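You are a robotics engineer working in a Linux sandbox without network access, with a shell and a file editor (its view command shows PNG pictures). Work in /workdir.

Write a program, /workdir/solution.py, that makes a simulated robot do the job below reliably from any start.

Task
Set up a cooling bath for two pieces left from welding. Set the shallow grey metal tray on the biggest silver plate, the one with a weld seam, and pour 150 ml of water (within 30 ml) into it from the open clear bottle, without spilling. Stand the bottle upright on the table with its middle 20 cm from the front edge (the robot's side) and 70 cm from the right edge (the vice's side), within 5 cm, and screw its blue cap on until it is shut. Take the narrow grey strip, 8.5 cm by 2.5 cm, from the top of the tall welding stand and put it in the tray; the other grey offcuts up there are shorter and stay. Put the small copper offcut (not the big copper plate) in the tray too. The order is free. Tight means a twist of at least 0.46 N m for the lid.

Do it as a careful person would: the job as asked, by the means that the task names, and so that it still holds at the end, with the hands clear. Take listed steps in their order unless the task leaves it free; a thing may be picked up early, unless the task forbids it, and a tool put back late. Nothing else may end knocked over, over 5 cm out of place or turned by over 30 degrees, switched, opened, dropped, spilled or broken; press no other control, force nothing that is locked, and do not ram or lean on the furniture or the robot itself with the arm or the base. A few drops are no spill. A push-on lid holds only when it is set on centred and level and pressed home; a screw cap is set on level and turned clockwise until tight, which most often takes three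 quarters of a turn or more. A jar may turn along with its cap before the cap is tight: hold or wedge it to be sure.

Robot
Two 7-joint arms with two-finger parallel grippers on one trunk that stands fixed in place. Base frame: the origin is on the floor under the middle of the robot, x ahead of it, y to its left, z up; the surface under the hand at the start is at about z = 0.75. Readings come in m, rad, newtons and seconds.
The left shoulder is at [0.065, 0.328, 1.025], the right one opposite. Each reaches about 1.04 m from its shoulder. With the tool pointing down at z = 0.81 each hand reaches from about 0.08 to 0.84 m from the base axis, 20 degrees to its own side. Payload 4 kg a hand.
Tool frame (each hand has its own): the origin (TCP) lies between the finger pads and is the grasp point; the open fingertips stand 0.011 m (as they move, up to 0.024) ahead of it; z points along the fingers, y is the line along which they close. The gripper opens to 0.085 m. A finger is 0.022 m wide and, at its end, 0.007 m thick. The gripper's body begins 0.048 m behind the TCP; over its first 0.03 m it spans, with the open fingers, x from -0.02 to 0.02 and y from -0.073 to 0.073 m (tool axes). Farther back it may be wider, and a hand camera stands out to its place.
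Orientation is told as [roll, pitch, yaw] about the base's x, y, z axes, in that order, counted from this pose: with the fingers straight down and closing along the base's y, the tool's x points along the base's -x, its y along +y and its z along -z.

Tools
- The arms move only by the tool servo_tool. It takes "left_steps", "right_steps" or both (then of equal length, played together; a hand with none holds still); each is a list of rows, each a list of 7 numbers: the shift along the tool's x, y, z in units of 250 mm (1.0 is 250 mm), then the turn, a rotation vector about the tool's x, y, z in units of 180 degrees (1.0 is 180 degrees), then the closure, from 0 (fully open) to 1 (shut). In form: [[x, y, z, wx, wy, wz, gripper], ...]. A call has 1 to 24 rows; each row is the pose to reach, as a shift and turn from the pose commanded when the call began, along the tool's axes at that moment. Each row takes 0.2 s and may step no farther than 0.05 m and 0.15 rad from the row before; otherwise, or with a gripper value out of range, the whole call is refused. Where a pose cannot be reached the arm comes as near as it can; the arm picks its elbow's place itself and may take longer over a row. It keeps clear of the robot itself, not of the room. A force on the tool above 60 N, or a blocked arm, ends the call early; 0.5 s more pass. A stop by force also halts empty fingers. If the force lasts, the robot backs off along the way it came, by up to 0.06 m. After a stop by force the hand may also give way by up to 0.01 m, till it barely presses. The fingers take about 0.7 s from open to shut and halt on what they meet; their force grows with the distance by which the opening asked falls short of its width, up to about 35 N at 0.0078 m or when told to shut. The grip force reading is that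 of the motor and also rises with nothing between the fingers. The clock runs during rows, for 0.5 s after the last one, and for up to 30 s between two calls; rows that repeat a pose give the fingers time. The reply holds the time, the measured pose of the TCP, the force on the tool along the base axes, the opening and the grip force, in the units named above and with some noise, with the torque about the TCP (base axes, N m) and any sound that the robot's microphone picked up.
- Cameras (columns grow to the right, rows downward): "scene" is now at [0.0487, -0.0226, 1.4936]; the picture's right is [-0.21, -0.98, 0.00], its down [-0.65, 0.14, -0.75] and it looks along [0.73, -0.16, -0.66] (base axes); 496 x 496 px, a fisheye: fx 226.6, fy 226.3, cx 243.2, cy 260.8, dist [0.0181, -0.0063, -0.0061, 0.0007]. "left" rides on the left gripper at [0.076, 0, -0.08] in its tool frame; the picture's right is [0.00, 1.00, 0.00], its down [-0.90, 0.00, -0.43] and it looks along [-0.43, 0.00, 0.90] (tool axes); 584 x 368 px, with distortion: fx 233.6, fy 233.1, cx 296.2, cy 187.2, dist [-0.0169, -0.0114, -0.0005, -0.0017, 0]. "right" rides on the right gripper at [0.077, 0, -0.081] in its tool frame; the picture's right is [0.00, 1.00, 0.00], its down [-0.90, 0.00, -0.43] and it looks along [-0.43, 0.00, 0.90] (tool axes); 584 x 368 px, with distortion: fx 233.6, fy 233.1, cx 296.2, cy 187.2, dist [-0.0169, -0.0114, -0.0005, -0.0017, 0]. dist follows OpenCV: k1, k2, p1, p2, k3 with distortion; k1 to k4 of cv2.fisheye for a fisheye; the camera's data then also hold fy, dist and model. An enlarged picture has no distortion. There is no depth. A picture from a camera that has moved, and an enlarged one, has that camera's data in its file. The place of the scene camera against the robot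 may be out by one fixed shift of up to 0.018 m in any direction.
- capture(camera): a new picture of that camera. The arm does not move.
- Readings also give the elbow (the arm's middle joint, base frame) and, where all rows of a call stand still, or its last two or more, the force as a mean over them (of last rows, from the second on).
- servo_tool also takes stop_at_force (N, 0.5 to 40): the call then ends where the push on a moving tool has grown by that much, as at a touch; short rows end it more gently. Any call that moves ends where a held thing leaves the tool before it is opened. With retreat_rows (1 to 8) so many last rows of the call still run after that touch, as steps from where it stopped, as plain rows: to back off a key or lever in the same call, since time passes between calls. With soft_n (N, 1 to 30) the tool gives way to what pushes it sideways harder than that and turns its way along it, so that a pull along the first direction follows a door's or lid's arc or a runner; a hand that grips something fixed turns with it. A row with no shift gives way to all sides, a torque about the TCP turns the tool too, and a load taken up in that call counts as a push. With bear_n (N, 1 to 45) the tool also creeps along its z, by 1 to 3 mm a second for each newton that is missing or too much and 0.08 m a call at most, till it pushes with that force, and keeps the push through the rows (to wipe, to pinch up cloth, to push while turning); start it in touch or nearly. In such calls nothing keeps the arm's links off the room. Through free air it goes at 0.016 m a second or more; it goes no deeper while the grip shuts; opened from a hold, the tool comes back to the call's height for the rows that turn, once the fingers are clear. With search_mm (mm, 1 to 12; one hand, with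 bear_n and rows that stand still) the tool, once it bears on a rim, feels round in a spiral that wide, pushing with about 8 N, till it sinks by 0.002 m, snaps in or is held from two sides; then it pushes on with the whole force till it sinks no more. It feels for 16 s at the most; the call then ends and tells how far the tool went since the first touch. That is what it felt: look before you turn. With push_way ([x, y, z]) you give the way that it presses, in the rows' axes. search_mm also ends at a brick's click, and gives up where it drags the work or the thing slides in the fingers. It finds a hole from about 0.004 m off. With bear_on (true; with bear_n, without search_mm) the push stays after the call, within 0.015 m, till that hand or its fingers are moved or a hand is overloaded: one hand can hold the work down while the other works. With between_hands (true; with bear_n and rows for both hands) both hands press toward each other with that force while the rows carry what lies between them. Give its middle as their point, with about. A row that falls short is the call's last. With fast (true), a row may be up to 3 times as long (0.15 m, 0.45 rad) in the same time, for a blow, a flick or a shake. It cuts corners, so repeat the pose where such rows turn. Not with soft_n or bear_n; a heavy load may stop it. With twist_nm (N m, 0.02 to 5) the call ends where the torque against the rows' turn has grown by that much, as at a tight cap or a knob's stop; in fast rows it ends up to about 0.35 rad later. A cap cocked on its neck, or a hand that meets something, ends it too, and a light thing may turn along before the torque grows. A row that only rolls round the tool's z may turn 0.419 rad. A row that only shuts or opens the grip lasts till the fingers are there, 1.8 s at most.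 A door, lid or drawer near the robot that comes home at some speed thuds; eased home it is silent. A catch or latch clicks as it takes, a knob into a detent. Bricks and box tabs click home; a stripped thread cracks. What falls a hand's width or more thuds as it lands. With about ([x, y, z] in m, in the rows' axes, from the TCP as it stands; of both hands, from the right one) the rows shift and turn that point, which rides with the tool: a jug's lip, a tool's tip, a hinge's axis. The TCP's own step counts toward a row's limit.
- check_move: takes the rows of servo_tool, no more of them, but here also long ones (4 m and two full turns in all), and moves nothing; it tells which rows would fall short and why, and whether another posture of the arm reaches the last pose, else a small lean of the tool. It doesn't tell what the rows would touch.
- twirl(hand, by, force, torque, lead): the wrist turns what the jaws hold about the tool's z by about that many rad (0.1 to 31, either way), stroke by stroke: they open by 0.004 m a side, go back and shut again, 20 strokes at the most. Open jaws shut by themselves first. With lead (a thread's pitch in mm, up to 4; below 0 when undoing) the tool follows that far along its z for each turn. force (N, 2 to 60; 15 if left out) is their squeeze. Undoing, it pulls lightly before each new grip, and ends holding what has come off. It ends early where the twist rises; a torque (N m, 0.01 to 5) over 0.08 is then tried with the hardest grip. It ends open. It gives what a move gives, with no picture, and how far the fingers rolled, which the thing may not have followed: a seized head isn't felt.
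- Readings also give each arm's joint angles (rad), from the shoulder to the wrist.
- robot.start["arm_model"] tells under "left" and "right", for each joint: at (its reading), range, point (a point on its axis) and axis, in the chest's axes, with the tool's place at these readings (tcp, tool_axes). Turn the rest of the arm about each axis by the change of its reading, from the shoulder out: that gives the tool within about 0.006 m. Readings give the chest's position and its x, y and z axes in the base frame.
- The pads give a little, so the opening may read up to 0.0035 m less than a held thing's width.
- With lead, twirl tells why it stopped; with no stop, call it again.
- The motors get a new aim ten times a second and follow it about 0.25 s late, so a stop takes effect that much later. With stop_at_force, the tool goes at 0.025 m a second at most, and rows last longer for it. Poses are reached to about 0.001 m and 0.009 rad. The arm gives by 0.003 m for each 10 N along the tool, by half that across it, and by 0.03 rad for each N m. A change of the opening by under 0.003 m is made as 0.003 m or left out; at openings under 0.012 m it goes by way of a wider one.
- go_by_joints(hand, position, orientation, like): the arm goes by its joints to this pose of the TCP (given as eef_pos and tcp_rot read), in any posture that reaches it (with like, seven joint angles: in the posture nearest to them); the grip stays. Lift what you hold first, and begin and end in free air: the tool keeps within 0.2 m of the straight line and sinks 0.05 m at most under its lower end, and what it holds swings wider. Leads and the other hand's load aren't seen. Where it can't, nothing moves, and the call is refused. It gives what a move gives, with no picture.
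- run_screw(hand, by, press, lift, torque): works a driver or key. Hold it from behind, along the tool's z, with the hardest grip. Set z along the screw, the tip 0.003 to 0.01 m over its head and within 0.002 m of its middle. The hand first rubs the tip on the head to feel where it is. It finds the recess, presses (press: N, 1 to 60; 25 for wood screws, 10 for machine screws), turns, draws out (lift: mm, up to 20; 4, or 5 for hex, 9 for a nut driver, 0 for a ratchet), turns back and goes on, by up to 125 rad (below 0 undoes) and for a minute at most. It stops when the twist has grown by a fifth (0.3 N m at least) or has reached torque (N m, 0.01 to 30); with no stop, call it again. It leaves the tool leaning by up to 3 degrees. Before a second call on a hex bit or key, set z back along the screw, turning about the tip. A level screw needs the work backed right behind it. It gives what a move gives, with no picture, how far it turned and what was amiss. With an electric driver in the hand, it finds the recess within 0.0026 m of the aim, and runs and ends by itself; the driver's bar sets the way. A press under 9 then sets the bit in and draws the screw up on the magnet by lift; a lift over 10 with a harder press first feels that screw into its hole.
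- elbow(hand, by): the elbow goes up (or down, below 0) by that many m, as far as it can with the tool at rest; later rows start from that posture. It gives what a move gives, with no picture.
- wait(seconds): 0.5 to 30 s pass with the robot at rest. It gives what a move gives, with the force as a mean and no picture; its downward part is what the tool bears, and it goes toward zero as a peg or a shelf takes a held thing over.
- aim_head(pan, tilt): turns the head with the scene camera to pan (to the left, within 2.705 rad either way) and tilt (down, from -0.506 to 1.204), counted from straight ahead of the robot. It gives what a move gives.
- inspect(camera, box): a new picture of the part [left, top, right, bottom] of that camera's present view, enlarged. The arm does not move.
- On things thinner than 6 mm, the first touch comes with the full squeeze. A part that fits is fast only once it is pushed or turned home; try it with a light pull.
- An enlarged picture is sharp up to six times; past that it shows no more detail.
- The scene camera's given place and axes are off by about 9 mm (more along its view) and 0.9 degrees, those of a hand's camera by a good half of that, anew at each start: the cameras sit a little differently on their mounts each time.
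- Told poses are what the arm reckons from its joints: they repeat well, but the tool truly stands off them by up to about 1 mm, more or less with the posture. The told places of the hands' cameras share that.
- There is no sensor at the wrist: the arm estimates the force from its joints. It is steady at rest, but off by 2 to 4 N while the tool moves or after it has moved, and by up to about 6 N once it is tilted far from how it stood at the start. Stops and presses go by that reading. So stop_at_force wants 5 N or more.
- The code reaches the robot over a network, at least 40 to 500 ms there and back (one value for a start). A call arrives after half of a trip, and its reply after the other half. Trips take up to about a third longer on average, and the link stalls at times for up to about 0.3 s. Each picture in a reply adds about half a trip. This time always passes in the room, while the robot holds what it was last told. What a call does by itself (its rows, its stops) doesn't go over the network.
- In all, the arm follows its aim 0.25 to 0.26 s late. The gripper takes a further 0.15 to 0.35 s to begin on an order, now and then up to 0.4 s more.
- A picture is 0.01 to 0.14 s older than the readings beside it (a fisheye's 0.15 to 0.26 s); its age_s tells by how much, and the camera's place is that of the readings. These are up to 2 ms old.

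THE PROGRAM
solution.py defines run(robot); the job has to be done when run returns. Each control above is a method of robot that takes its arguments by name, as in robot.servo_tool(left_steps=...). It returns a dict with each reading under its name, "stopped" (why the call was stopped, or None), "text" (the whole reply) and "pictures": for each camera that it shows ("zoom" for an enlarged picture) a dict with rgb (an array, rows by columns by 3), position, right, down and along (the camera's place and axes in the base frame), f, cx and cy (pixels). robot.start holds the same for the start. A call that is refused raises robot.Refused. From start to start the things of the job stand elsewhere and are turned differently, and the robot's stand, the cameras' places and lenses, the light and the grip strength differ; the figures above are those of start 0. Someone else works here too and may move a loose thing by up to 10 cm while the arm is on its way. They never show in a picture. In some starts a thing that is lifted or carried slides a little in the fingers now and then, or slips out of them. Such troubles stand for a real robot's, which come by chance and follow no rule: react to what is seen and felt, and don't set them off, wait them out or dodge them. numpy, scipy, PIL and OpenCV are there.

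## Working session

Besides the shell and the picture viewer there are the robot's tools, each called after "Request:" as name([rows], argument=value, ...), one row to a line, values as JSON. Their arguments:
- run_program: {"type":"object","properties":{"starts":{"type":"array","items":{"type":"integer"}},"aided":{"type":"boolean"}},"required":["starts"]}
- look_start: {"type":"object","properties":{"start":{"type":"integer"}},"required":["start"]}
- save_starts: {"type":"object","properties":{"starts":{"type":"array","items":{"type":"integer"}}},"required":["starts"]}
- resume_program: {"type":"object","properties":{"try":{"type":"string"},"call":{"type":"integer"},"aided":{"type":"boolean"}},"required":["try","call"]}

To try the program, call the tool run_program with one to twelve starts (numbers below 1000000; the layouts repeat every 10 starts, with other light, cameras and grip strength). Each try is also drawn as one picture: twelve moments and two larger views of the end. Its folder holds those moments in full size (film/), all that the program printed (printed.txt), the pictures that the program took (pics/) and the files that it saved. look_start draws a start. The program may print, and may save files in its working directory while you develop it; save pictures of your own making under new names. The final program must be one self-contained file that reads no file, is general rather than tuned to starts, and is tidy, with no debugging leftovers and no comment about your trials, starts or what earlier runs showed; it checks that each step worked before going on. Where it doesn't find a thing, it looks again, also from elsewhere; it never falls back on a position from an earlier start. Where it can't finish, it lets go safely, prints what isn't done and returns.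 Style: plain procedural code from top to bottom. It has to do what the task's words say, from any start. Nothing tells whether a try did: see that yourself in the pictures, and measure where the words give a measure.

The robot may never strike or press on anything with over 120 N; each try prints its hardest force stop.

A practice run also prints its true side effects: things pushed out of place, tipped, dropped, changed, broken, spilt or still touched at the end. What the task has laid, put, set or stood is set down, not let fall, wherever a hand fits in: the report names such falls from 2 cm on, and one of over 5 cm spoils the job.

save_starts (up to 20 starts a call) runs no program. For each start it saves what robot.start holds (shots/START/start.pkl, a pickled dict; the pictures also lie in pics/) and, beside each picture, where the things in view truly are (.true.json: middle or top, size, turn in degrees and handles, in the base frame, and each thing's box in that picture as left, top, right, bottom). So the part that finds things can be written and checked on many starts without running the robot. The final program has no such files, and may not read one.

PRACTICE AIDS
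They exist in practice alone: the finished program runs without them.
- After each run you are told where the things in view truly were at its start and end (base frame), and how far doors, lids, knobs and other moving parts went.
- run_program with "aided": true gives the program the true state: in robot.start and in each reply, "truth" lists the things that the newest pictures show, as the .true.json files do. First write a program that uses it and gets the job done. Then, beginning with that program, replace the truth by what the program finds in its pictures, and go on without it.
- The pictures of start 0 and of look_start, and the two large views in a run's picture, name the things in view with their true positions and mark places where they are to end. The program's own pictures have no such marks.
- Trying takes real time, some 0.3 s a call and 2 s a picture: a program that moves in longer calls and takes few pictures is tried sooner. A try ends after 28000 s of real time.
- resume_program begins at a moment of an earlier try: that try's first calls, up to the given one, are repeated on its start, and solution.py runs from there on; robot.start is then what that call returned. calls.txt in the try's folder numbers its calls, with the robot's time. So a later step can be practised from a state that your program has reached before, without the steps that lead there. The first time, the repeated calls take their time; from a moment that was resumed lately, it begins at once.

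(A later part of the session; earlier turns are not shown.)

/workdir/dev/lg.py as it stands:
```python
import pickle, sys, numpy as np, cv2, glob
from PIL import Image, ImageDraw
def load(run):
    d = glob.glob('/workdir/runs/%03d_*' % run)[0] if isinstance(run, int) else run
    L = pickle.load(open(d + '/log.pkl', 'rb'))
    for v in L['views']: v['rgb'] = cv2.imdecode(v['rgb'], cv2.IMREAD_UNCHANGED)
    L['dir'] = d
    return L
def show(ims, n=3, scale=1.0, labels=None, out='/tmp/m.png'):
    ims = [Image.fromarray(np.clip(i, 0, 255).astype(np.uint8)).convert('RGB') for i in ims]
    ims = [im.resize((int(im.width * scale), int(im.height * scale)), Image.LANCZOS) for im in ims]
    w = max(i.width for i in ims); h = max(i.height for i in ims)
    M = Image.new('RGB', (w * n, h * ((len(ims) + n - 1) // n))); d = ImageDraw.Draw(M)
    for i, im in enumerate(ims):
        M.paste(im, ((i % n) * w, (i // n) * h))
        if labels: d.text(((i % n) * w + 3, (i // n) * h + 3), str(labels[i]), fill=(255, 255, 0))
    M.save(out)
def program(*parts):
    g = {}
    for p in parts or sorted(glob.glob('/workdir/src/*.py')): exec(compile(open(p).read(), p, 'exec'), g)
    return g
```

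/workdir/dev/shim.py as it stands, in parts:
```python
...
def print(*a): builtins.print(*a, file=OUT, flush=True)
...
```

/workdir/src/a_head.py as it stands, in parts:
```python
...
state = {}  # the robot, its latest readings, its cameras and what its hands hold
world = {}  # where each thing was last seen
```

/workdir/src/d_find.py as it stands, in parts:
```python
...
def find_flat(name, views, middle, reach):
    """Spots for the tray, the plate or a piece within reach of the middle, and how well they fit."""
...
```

```bash
cd /workdir; export OMP_NUM_THREADS=1; cat > /tmp/t.py <<'E'
import sys,re,copy; sys.path.insert(0,'/workdir/dev')
from vt import *
L=load('runs/020_start13'); state['first views']=L['views'][:13]
for k in (8,9,12,16):
    f=L['finds'][k]; world.clear(); world.update(f['world']); state['mount fix']=f['fix']
    print(k,[(np.round(p,3),round(s,2)) for p,s in find_flat('strip',[L['views'][i] for i in f['views']],f['near'],(.125,.125))])
show([L['views'][i]['rgb'] for i in (17,18,19,20,23,24)],2)
E
python /tmp/t.py; python dev/replay.py strip '016*' '019*' '020_start1[0-24-9]' | cut -c1-200
```

```text
8 [(array([0.621, 0.247, 1.16 , 0.   ]), np.float64(0.74)), (array([ 0.621,  0.181,  1.16 , 90.   ]), np.float64(0.53)), (array([0.579, 0.246, 1.16 , 3.   ]), np.float64(0.53)), (array([ 0.542,  0.309,  1.16 , 85.   ]), np.float64(0.59))]
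9 [(array([ 0.623,  0.231,  1.16 , 12.   ]), np.float64(0.71)), (array([0.788, 0.26 , 1.16 , 3.   ]), np.float64(0.58)), (array([ 0.579,  0.271,  1.16 , 13.   ]), np.float64(0.52)), (array([  0.553,   0.3  ,   1.16 , 100.   ]), np.float64(0.46))]
12 [(array([ 0.63 ,  0.179,  1.16 , -2.   ]), np.float64(0.55)), (array([ 0.538,  0.219,  1.16 , 11.   ]), np.float64(0.57)), (array([ 0.629,  0.163,  1.16 , -4.   ]), np.float64(0.52)), (array([ 0.623,  0.23 ,  1.16 , 11.   ]), np.float64(0.68))]
16 [(array([ 0.629,  0.18 ,  1.16 , -2.   ]), np.float64(0.53)), (array([ 0.629,  0.164,  1.16 , -4.   ]), np.float64(0.52)), (array([ 0.623,  0.231,  1.16 , 11.   ]), np.float64(0.66)), (array([ 0.585,  0.265,  1.16 , 26.   ]), np.float64(0.47))]
016_start20 #5s/ll 0.75(0.59) e1.4 #8s/ll 0.76(0.57) e0.7 #11s/ll 0.91(0.53) e0.4
016_start21 #5s/ll 0.77(0.59) e1.5 #8s/ll 0.77(0.59) e1.6 #11s/ll 0.91(0.63) e1.3
016_start22 #5s/ll 0.80(0.56) e2.5 #8s/ll 0.75(0.61) e2.0 #11s/ll 0.93(0.67) e1.1
016_start23 #5s/ll 0.75(0.55) e1.4 #8s/ll 0.71(0.65) e0.9 #11s/ll 0.92(0.65) e0.3
019_start40 #5s/ll 0.76(0.54) e3.1 #8s/ll 0.74(0.56) e3.5 #11s/ll 0.86(0.62) e1.6
019_start41 #5s/ll 0.79(0.58) e2.1 #8s/ll 0.78(0.59) e2.1 #11s/ll 0.90(0.66) e1.4
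019_start42 #5s/ll 0.79(0.57) e1.9 #8s/ll 0.74(0.58) e1.9 #11s/ll 0.93(0.67) e0.2
019_start43 #5s/ll 0.80(0.55) e1.4 #8s/ll 0.78(0.57) e0.9 #11s/ll 0.92(0.68) e1.2
019_start44 #5s/ll 0.79(0.58) e1.2 #8s/ll 0.72(0.55) e1.9 #11s/ll 0.87(0.58) e1.1
019_start45 #5s/ll 0.81(0.58) e1.1 #8s/ll 0.80(0.56) e2.1 #11s/ll 0.89(0.62) e2.7
019_start46 #5s/ll 0.80(0.57) e1.4 #8s/ll 0.77(0.67) e1.6 #11s/ll 0.92(0.64) e2.1
019_start47 #5s/ll 0.80(0.55) e3.4 #8s/ll 0.71(0.57) e2.8 #11s/ll 0.86(0.65) e1.0
019_start48 #5s/ll 0.78(0.58) e2.0 #8s/ll 0.79(0.60) e1.4 #11s/ll 0.88(0.67) e1.6
019_start49 #5s/ll 0.79(0.57) e0.6 #8s/ll 0.78(0.59) e1.0 #11s/ll 0.87(0.70) e1.2
020_start10 #5s/ll 0.78(0.58) e0.6 #8s/ll 0.76(0.62) e1.2 #11s/ll 0.91(0.54) e0.2
020_start11 #5s/ll 0.79(0.55) e1.4 #8s/ll 0.77(0.55) e1.7 #11s/ll 0.90(0.63) e0.8
020_start12 #5s/ll 0.78(0.55) e1.4 #8s/ll 0.78(0.61) e1.7 #11s/ll 0.93(0.67) e0.6
020_start14 #5s/ll 0.75(0.59) e1.5 #8s/ll 0.75(0.55) e1.7 #11s/ll 0.85(0.59) e0.7
020_start15 #5s/ll 0.78(0.59) e1.7 #8s/ll 0.75(0.57) e3.1 #11s/ll 0.89(0.63) e1.8
020_start16 #5s/ll 0.78(0.58) e1.5 #8s/ll 0.77(0.58) e2.0 #11s/ll 0.92(0.64) e2.1
020_start17 #5s/ll 0.77(0.59) e2.3 #8s/ll 0.77(0.52) e2.7 #11s/ll 0.88(0.68) e3.6
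020_start18 #5s/ll 0.78(0.58) e1.5 #8s/ll 0.77(0.68) e1.9 #11s/ll 0.88(0.68) e1.0
020_start19 #5s/ll 0.78(0.56) e1.3 #8s/ll 0.75(0.52) e1.3 #9s/ll 0.77(0.59) e0.7 #12s/ll 0.78(0.62) e1.3 #15s/ll 0.85(0.69) e0.7
```

View /tmp/m.png

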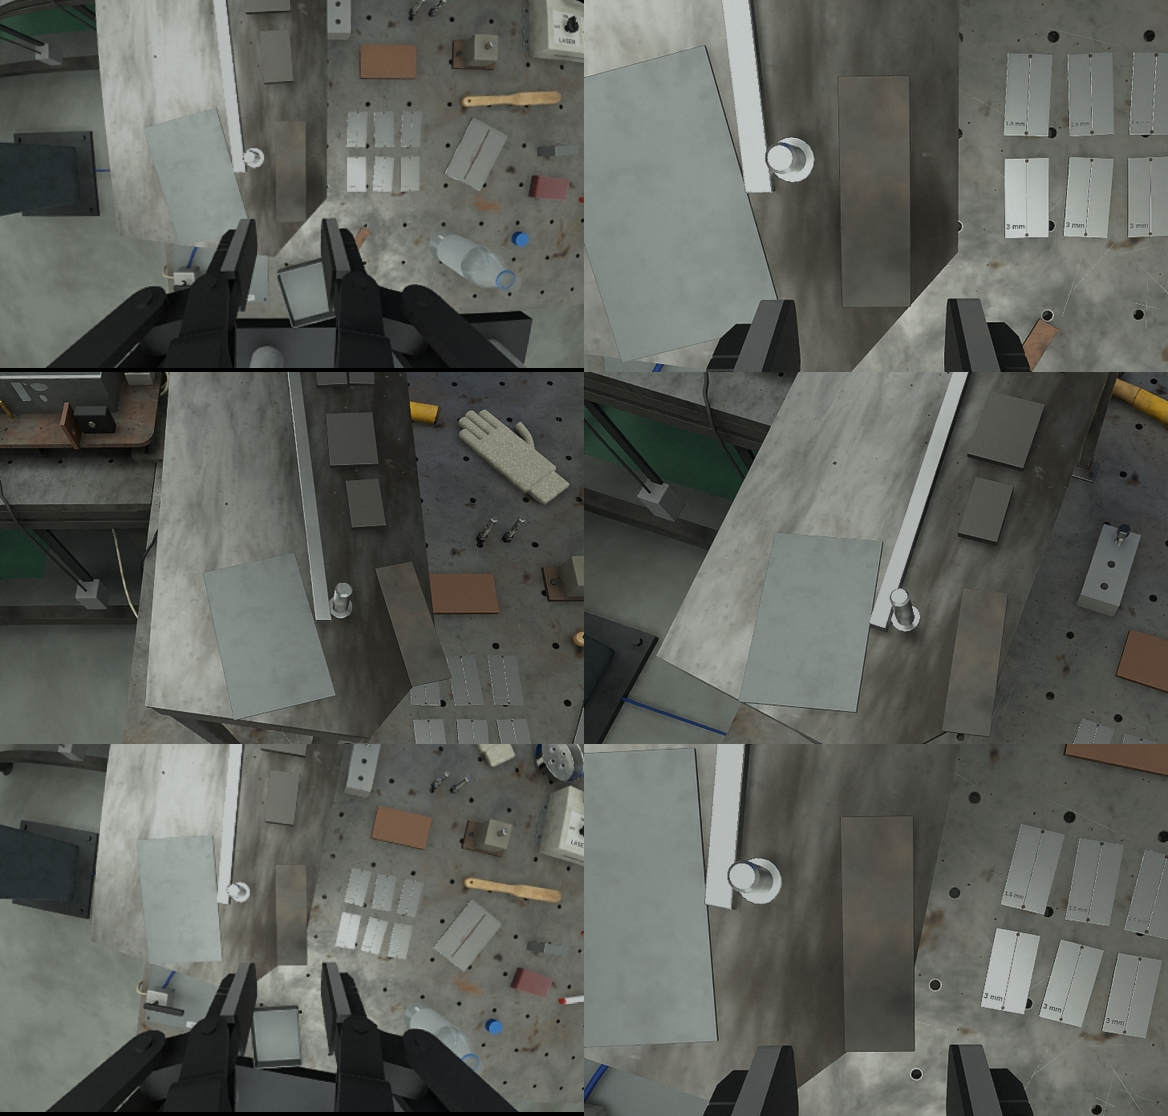

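```bash
cd /workdir && ls . src dev && wc -l src/* solution.py && cat src/a_head* src/b_motion*
```

```text
.:
__pycache__
dev
pics
runs
shots
solution.py
src
start0

dev:
arms.py
base.py
build.sh
cam.py
e1.py
ev.sh
fake.py
fake_extra.py
kin.py
lg.py
mont.py
p2.py
p3.py
p4.py
proto.py
replay.py
shim.py
slides.py
test_repick.py
test_spill.py
vfind.py
vring.py
vt.py

src:
a_head.py
b_motion.py
c_camera.py
d_find.py
e_steps.py
    62 src/a_head.py
   407 src/b_motion.py
   109 src/c_camera.py
   318 src/d_find.py
   873 src/e_steps.py
  1845 solution.py
  3614 total
"""Sets up a cooling bath on a welding table with a two-armed robot.

The strip and the copper offcut go into the tray, the tray goes onto the welded plate, 150 ml
of water are poured in, and the bottle is stood at its place and capped.

Lengths are in metres in the robot's base frame, angles in degrees and volumes in millilitres.
A "way" is a tool pose [x, y, z, yaw, lean]: the fingers lean from straight down towards the
heading yaw, and the hand camera rides on that side. A "spot" is a thing's [x, y, z, yaw], with
z the height of what it lies on and yaw the heading of its long side.
"""
import cv2
import numpy as np
from scipy import ndimage
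from scipy.optimize import least_squares
from scipy.spatial.transform import Rotation

UP = np.array([0.0, 0.0, 1.0])
FINGERS_DOWN = np.diag([-1.0, 1.0, -1.0])
HANDS = ('left', 'right')

# The job.
WATER_ML = 150.0
BOTTLE_FROM_CORNER = np.array([0.20, 0.70])
CAP_TORQUE = 0.7

# The furniture and the things: length, width and height.
TABLE = 0.75
STAND_TOP = 1.16
HOLE_PITCH = 0.1055
SIZE = {'tray': (0.16, 0.13, 0.03), 'plate': (0.16, 0.11, 0.006), 'strip': (0.085, 0.026, 0.002),
        'copper': (0.06, 0.026, 0.004), 'cap': (0.038, 0.038, 0.016), 'ring': (0.038, 0.038, 0.0016),
        'rim': (0.1576, 0.1276, 0.0295)}
TRAY_WALL = 0.003
PIECES = ('strip', 'copper')
BOTTLE_RADIUS, BOTTLE_BORE, BOTTLE_HEIGHT = 0.04, 0.039, 0.218
RING_HEIGHT, CAP_SEAT, CAP_SHUT = 0.2012, 0.209, 0.2055
BEVEL = {'cap': 0.0009, 'ring': 0.0004}
LEAST_FIT = {'tray': 0.45, 'plate': 0.73, 'strip': 0.68, 'copper': 0.72, 'cap': 0.35, 'bottle': 0.38, 'ring': 0.3}

# Parts of the table to keep out of: x and y ranges from its front right corner, and height.
KEEP_OUT = {'stand': ((0.345, 1.5), (1.165, 1.35), 0.44), 'jig': ((0.05, 0.30), (1.28, 1.56), 0.08),
            'tools': ((0.32, 1.5), (0.0, 0.545), 0.05), 'back': ((0.57, 1.5), (0.0, 1.2), 0.05)}

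# The robot.
FULL_OPENING = 0.085
UPPER_ARM, FOREARM, WRIST_TO_TCP = 0.421, 0.314, 0.309
SHOULDER = {'left': np.array([0.06, 0.33, 1.025]), 'right': np.array([0.06, -0.33, 1.025])}
MIDDLE_YAW = {'left': -35.0, 'right': 30.0}
PARK = {'left': np.array([0.36, 0.40, 1.14, 0.0, 0.0]), 'right': np.array([0.38, -0.50, 1.10, 0.0, 0.0])}
OVER_ALL = TABLE + BOTTLE_HEIGHT + 0.075
TURNING_LEVEL = np.array([[0.42, -0.02, 1.10, -44.0, 0.0], [0.50, -0.10, 1.08, -44.0, 81.0], [0.42, -0.12, 1.08, -90.0, 81.0]])

# Handling the bottle: the grips' heights over its foot, their lean, and its gap to the table when carried.
POURING_GRIP, CAPPING_GRIP, GRIP_LEAN = 0.123, 0.095, 81.0
CARRY_GAP = 0.028
# Its bore holds this much per metre of level. The levels: what it keeps after one pour lying level,
# how much less for each degree beyond, and what a second pour at the same tilt drains.
ML_PER_METRE = 1e6 * np.pi * BOTTLE_BORE ** 2
LEVEL_KEPT, LEVEL_PER_DEGREE, LEVEL_DRAINED = 0.0575, 0.0054, 0.001

state = {}  # the robot, its latest readings, its cameras and what its hands hold
world = {}  # where each thing was last seen


# ---------------------------------------------------------------- moving the arms

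def call(tool, **arguments):
    """Uses one of the robot's controls and keeps its readings, which are taken afresh if the call is refused."""
    robot = state['robot']
    try:
        reply = getattr(robot, tool)(**arguments)
    except robot.Refused:
        state['now'].update(robot.wait(seconds=0.5))
        raise
    state['now'].update(reply)
    return reply


def wrap(angle, period, middle=0.0):
    return (angle - middle + period / 2) % period - period / 2 + middle


def heading(yaw):
    return np.array([np.cos(np.radians(yaw)), np.sin(np.radians(yaw)), 0.0])


def apart(a, b):
    """The level distance between two places."""
    return float(np.hypot(a[0] - b[0], a[1] - b[1]))


def raised(way, by):
    return way + np.array([0.0, 0.0, by, 0.0, 0.0])


def tool_axes(ways):
    """The tool's axes, as columns, for one way or many."""
    yaw, lean = np.radians(ways[..., 3]), np.radians(ways[..., 4])
    x = np.stack([np.cos(yaw) * np.cos(lean), np.sin(yaw) * np.cos(lean), np.sin(lean)], -1)
    y = np.stack([np.sin(yaw), -np.cos(yaw), 0 * yaw], -1)
    return np.stack([x, y, np.cross(x, y)], -1)


def pose(hand):
    turn = Rotation.from_euler('xyz', state['now'][hand + '_tcp_rot'])
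    return np.array(state['now'][hand + '_eef_pos']), turn.as_matrix() @ FINGERS_DOWN


def present_way(hand):
    position, axes = pose(hand)
    yaw = np.degrees(np.arctan2(axes[0, 1], -axes[1, 1]))
    lean = np.degrees(np.arctan2(axes[2, 0], -axes[2, 2]))
    return np.r_[position, wrap(yaw, 360, MIDDLE_YAW[hand]), lean]


def other_hand(hand):
    return 'left' if hand == 'right' else 'right'


def opening(hand):
    return state['now'][hand + '_grip_width']


def tip_reach(width):
    """How far the fingertips, which close on an arc, stand ahead of the TCP."""
    return np.sqrt(0.057 ** 2 - (width / 2 - 0.005) ** 2) - 0.032


def set_grip(hand, width):
    """Opens or shuts the fingers and tells the opening that they came to."""
    state['closure'][hand] = float(np.clip(1 - width / FULL_OPENING, 0, 1))
    call('servo_tool', **{hand + '_steps': [[0, 0, 0, 0, 0, 0, state['closure'][hand]]]})
    return opening(hand)


def follow(hand, poses, **options):
    """Plays (position, axes) pairs as rows. Tells why the arm was stopped, or None."""
    position, axes = pose(hand)
    for first in range(0, len(poses), 24):
        part = poses[first:first + 24]
        rows = [[*(axes.T @ (p - position) / 0.25).tolist(),
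                 *(Rotation.from_matrix(axes.T @ a).as_rotvec() / np.pi).tolist(),
                 state['closure'][hand]] for p, a in part]
        stopped = call('servo_tool', **{hand + '_steps': rows}, **options)['stopped']
        if stopped:
            return stopped
        position, axes = part[-1]
    return None


def spaced(ways, step, turn, ease=0):
    """Ways along a polyline, at most step and turn apart, starting and ending slowly over ease rows."""
    ways = np.array(ways)
    change = np.diff(ways, axis=0)
    rows = np.maximum(np.linalg.norm(change[:, :3], axis=1) / step, np.hypot(*change[:, 3:].T) / turn)
    marks = np.r_[0, np.cumsum(rows + 1e-9)]
    count = int(np.ceil(marks[-1])) + ease
    speed = np.minimum(np.minimum(np.arange(1, count + 1), np.arange(count, 0, -1)), ease + 1)
    along = np.cumsum(speed) / speed.sum() * marks[-1]
    return np.stack([np.interp(along, marks, column) for column in ways.T], -1)


def glide(hand, *ways, step=0.04, turn=7.0, ease=0, **options):
    """Moves in straight lines through the ways. Tells why the arm was stopped, or None."""
    samples = spaced([present_way(hand), *ways], step, turn, ease)
    return follow(hand, list(zip(samples[:, :3], tool_axes(samples))), **options)


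def touch_down(hand, way):
    """Feels down to the way and slightly past it. Tells how far above it the touch came, or None."""
    for force in (6, 9):
        stopped = glide(hand, raised(way, -0.015), step=0.002, stop_at_force=force)
        if not stopped:
            return None
        above = pose(hand)[0][2] - way[2]
        if above < 0.002:
            break
    return above


def lift_elbow(hand, slack=0.06):
    """Raises the elbow when it has sagged by more than the slack below its highest place."""
    position, axes = pose(hand)
    x, y, z = axes[:, 2]
    pointing = np.r_[position, np.degrees(np.arctan2([y, np.hypot(x, y)], [x, -z]))]
    sag = arm_joints(hand, pointing[None])[0][0, 2] - state['now'][hand + '_elbow'][2]
    if sag > slack:
        call('elbow', hand=hand, by=float(sag))


# ---------------------------------------------------------------- keeping clear

def hand_balls(width):
    """Balls [x, y, z, radius] in the tool frame that cover the gripper, its camera and the wrist."""
    balls = [[0.074, 0, -0.092, 0.026], [0.045, 0, -0.10, 0.02]]
    balls += [[0, 0, z, 0.046] for z in (-0.10, -0.14, -0.18, -0.22, -0.26, -0.31)]
    for side in (-1, 1):
        balls += [[0, side * (width / 2 + 0.003), tip_reach(width) - 0.008, 0.011],
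                  [0, side * (width / 2 + 0.006), -0.012, 0.014],
                  [0, side * (width / 2 + 0.014), -0.035, 0.017],
                  [0, side * (width / 4 + 0.033), -0.062, 0.022],
                  [0.05, side * 0.022, -0.17, 0.03]]
    return np.array(balls)


def arm_joints(hand, ways):
    """The elbow at its highest, the wrist, and how much reach is to spare, for each way."""
    along = tool_axes(ways)[:, :, 2]
    wrist = ways[:, :3] - WRIST_TO_TCP * along
    span = np.linalg.norm(wrist - SHOULDER[hand], axis=1, keepdims=True)
    out = (wrist - SHOULDER[hand]) / span
    upward = UP - out * out[:, 2:]
    upward /= np.linalg.norm(upward, axis=1, keepdims=True)
    cosine = np.clip((UPPER_ARM ** 2 + span ** 2 - FOREARM ** 2) / (2 * UPPER_ARM * span), -1, 1)
    elbow = SHOULDER[hand] + UPPER_ARM * (cosine * out + np.sqrt(1 - cosine ** 2) * upward)
    bend = np.arccos(np.clip(np.sum((wrist - elbow) * along, axis=1) / FOREARM, -1, 1))
    bearing = np.degrees(np.arctan2(out[:, 1], out[:, 0]))
    spare = np.min([0.725 - span[:, 0], span[:, 0] - 0.25, 0.2 * (1.98 - bend),
                    0.001 * (165 - np.abs(ways[:, 3] - bearing))], axis=0)
    return elbow, wrist, spare


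def robot_balls(hand):
    """Balls in the base frame that cover one arm as it stands, with what it holds."""
    position, axes = pose(hand)
    balls = np.vstack([hand_balls(opening(hand)), state['load'][hand]])
    balls[:, :3] = position + balls[:, :3] @ axes.T
    elbow, wrist = np.array(state['now'][hand + '_elbow']), position - WRIST_TO_TCP * axes[:, 2]
    links = np.vstack([np.linspace(SHOULDER[hand], elbow, 9), np.linspace(elbow, wrist, 7)])
    return np.vstack([balls, np.c_[links, np.full(len(links), 0.055)]])


def thing_balls(name, spot):
    """Balls in the base frame that cover the bottle or the outline of a flat thing."""
    if name == 'bottle':
        heights = [0.025, 0.05, 0.08, 0.11, 0.14, 0.17, 0.2]
        return np.c_[spot[:3] + np.outer(heights, UP), [0.042] * 5 + [0.035, 0.022]]
    length, width, height = SIZE[name]
    radius = min(max(height, width) / 2, 0.016)
    u, v = np.meshgrid(np.linspace(-1, 1, 5) * (length / 2 - 0.7 * radius),
                       np.linspace(-1, 1, 5 if name == 'tray' else 1) * (width / 2 - 0.7 * radius) * (name == 'tray'))
    middles = spot[:3] + np.outer(u, heading(spot[3])) + np.outer(v, heading(spot[3] + 90)) + UP * height / 2
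    return np.c_[middles, np.full(len(middles), radius)]


def in_tool_frame(balls, position, axes):
    return np.c_[(balls[:, :3] - position) @ axes, balls[:, 3]]


def on_table(from_front, from_right):
    """The place on the table at these distances from its front and right edges."""
    table = world['table']
    return table[:3] + from_front * heading(table[3]) + from_right * heading(table[3] + 90)


def obstacles(ignore):
    """Upright boxes (middle, yaw, half length, half width, corner radius, top) to stay out of."""
    boxes = []
    for name, (xs, ys, height) in KEEP_OUT.items():
        if name not in ignore:
            middle = on_table(np.mean(xs), np.mean(ys))[:2]
            boxes.append((middle, world['table'][3], np.ptp(xs) / 2, np.ptp(ys) / 2, 0.0, TABLE + height))
    for name in ('tray', 'cap', 'copper', 'strip', 'plate'):
        if name in world and name not in ignore and world[name][2] < TABLE + 0.05:
            spot, (length, width, height) = world[name], SIZE[name]
            boxes.append((spot[:2], spot[3], length / 2, width / 2, 0.0, spot[2] + height))
    if 'bottle' in world and 'bottle' not in ignore:
        boxes.append((world['bottle'][:2], 0.0, 0.0, 0.0, BOTTLE_RADIUS, TABLE + 0.18))
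        boxes.append((world['bottle'][:2], 0.0, 0.0, 0.0, 0.025, TABLE + BOTTLE_HEIGHT + 0.008))
    return boxes


def clearance(hand, ways, balls, ignore=()):
    """For each way, the least of: the gap to obstacles, that to the other arm, and the spare reach."""
    ways = np.atleast_2d(ways)
    elbow, wrist, spare = arm_joints(hand, ways)
    forearm = np.stack([elbow + (wrist - elbow) * share for share in (0, 0.25, 0.5, 0.75)], 1)
    points = ways[:, None, :3] + np.einsum('nij,mj->nmi', tool_axes(ways), balls[:, :3])
    points, radii = np.concatenate([points, forearm], 1), np.r_[balls[:, 3], [0.05] * 4]
    gap = spare + 0.01 * (spare > 0)
    for middle, yaw, half_length, half_width, rounding, top in obstacles(ignore):
        offset = points[..., :2] - middle
        outside = np.hypot(np.maximum(np.abs(offset @ heading(yaw)[:2]) - half_length, 0),
                           np.maximum(np.abs(offset @ heading(yaw + 90)[:2]) - half_width, 0)) - rounding
        over = points[..., 2] - top
        distance = np.hypot(np.maximum(outside, 0), np.maximum(over, 0)) + np.minimum(np.maximum(outside, over), 0)
        low = top < TABLE + 0.06
        gap = np.minimum(gap, (distance - radii).min(1) * (3 if low else 1))
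    if 'arm' not in ignore:
        other = robot_balls(other_hand(hand))
        distance = np.linalg.norm(points[:, :, None] - other[:, :3], axis=-1) - other[:, 3]
        gap = np.minimum(gap, (distance.min(2) - radii).min(1) - 0.01)
    return gap


def plan_route(hand, start, goal, levels, balls, ignore=()):
    """Ways from start to goal that cross at the first of the levels where there is room, and their cost."""
    generator = np.random.default_rng(0)
    for rank, level in enumerate(levels):
        lifted, over = raised(start, max(level - start[2], 0)), raised(goal, max(level - goal[2], 0))
        best, best_cost = None, np.inf
        for trial in range(240):
            shares = np.sort(generator.uniform(0.1, 0.9, min(trial, 1 + trial % 2)))
            vias = lifted + np.outer(shares, over - lifted)
            vias[:, :2] += generator.normal(0, 0.11, (len(shares), 2))
            vias[:, 0] = np.maximum(vias[:, 0], world['table'][0] + 0.07)
            if trial % 3 == 2:
                vias[:, 2] = max(lifted[2], over[2])
            ways = [start, lifted, *vias, over, goal]
            samples = spaced(ways, 0.02, 10.0)
            if 0.01 * len(samples) >= best_cost:
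                continue
            gap = clearance(hand, samples, balls, ignore)
            cost = 0.01 * len(samples) + np.sum(np.maximum(1 - gap / 0.04, 0) ** 2) * 0.2
            if gap.min() > 0 and cost < best_cost:
                best, best_cost = ways[1:], cost
        if best is not None:
            return best, best_cost + 5 * rank
    return None, np.inf


def travel(hand, goal, ignore=()):
    """Takes an empty hand to the goal, over everything that stands on the table."""
    balls = hand_balls(opening(hand))
    for _ in range(3):
        start = present_way(hand)
        direct = spaced([start, goal], 0.02, 10.0)
        if apart(start, goal) < 0.06 and clearance(hand, direct, balls, ignore).min() > 0:
            ways = [goal]
        else:
            start = back_out(hand, balls, ignore)
            ways = plan_route(hand, start, goal, [OVER_ALL, STAND_TOP + 0.11, TABLE], balls, ignore)[0]
        if ways is None:
            raise RuntimeError('the %s hand has no free way' % hand)
        stopped = glide(hand, *ways)
        lift_elbow(hand)
        if not stopped and np.linalg.norm(pose(hand)[0] - goal[:3]) < 0.01:
            return
    raise RuntimeError('the %s hand did not get where it was sent' % hand)


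def back_out(hand, balls, ignore):
    """Rises straight up while the hand stands too close to something to plan from there."""
    for _ in range(6):
        if clearance(hand, present_way(hand), balls, ignore)[0] > 0:
            break
        glide(hand, raised(present_way(hand), 0.04), step=0.02)
    return present_way(hand)


def unfold(hand):
    """Brings an arm into the posture with the elbow up and every joint far from its limits, and parks it."""
    place = np.array([0.33, SHOULDER[hand][1], STAND_TOP + 0.12 * (hand == 'left')])
    position, axes = pose(hand)
    follow(hand, [(p, axes) for p in np.linspace(position, place, 7)[1:]])
    for _ in range(3):
        try:
            call('go_by_joints', hand=hand, position=place.tolist(), orientation=[0.0, 0.0, float(np.pi)],
                 like=[0.0, 0.0, 0.0, 1.5, 0.0, 1.6, 0.0])
            break
        except state['robot'].Refused:
            call('elbow', hand=hand, by=-0.03)
    glide(hand, PARK[hand])


def is_level(hand):
    return present_way(hand)[4] > 60


def park(hand):
    """Takes an empty hand out of the way, pointing down, and unfolds its arm if that has wound itself up."""
    if is_level(hand):
        travel(hand, TURNING_LEVEL[2])
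        glide(hand, TURNING_LEVEL[1], TURNING_LEVEL[0])
        lift_elbow(hand)
    if np.abs(present_way(hand) - PARK[hand])[:3].max() > 0.02:
        travel(hand, PARK[hand])
        joints = state['now'][hand + '_joint angles']
        if abs(joints[0]) > 1.1 or joints[5] < 0:
            unfold(hand)


def turn_level():
    """Turns the left hand level, high over the table, with its elbow up."""
    if not is_level('left'):
        park('left')
        travel('left', TURNING_LEVEL[0])
        for way in TURNING_LEVEL[1:]:
            glide('left', way)
            lift_elbow('left')


# ---------------------------------------------------------------- gripping and carrying

def yaws_for(hand, yaw):
    """The headings within the wrist's range that equal yaw but for half turns."""
    options = wrap(yaw, 180, MIDDLE_YAW[hand]) + 180 * np.arange(-1, 2)
    return [float(option) for option in options if abs(option - MIDDLE_YAW[hand]) < 170]


def pinch_way(point, yaw, lean, width):
    """The way at which the lowest corner of the fingertips is at the point."""
    axes = tool_axes(np.array([0, 0, 0, yaw, lean], float))
    return np.r_[point - axes[:, 2] * tip_reach(width) + axes[:, 0] * 0.011 * (lean > 0), yaw, lean]


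def viewpoint(way):
    """A way above a grip from which the hand camera sees past the fingers."""
    return way + np.r_[0.075 * UP - 0.02 * heading(way[3]), 0, 0]


def approach_gap(hand, way, width, ignore):
    """The clearance on the way down to a grip."""
    top = raised(viewpoint(way), max(OVER_ALL - viewpoint(way)[2], 0))
    column = np.vstack([top, spaced([top, viewpoint(way), raised(way, 0.02), way], 0.02, 10)])
    return clearance(hand, column, hand_balls(width), ignore).min()


def take_hold(hand, name):
    """Notes that the hand now carries the thing."""
    state['held'][hand] = name
    state['load'][hand] = in_tool_frame(thing_balls(name, world[name]), *pose(hand))


def let_go(hand, width):
    set_grip(hand, width)
    state['held'][hand], state['load'][hand] = None, np.zeros((0, 4))


def withdraw(hand, width):
    """Opens the fingers and rises from a grip to its viewpoint."""
    let_go(hand, width)
    glide(hand, raised(present_way(hand), 0.04), viewpoint(present_way(hand)), step=0.02)


def still_holds(hand, width):
    return opening(hand) > width - max(0.3 * width, 0.0012)


def loaded_balls(hand):
    return np.vstack([hand_balls(opening(hand)), state['load'][hand]])


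def loaded_route(hand, goal, levels, ignore):
    ways = plan_route(hand, present_way(hand), goal, levels, loaded_balls(hand), ignore)[0]
    if ways is None:
        raise RuntimeError('the %s hand has no free way with the %s' % (hand, state['held'][hand]))
    return ways


def carry(hand, goal, levels, width, ignore, step=0.02):
    """Takes the hand with its load to the goal. Tells whether the load is still in it."""
    for _ in range(3):
        if not still_holds(hand, width):
            return False
        glide(hand, *loaded_route(hand, goal, levels, ignore), step=step, turn=5.0, ease=3)
        if np.linalg.norm(pose(hand)[0] - goal[:3]) < 0.01:
            return still_holds(hand, width)
    raise RuntimeError('the %s hand was held up with the %s' % (hand, state['held'][hand]))


def room_at(place, ignore=()):
    """The level gap between a place and the nearest thing or the table's front edge."""
    gaps = [(place[:3] - on_table(0, 0)) @ heading(world['table'][3])]
    for middle, yaw, half_length, half_width, rounding, _ in obstacles(ignore):
        offset = place[:2] - middle
        gaps.append(np.hypot(max(abs(offset @ heading(yaw)[:2]) - half_length, 0),
                             max(abs(offset @ heading(yaw + 90)[:2]) - half_width, 0)) - rounding)
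    return min(gaps)
```

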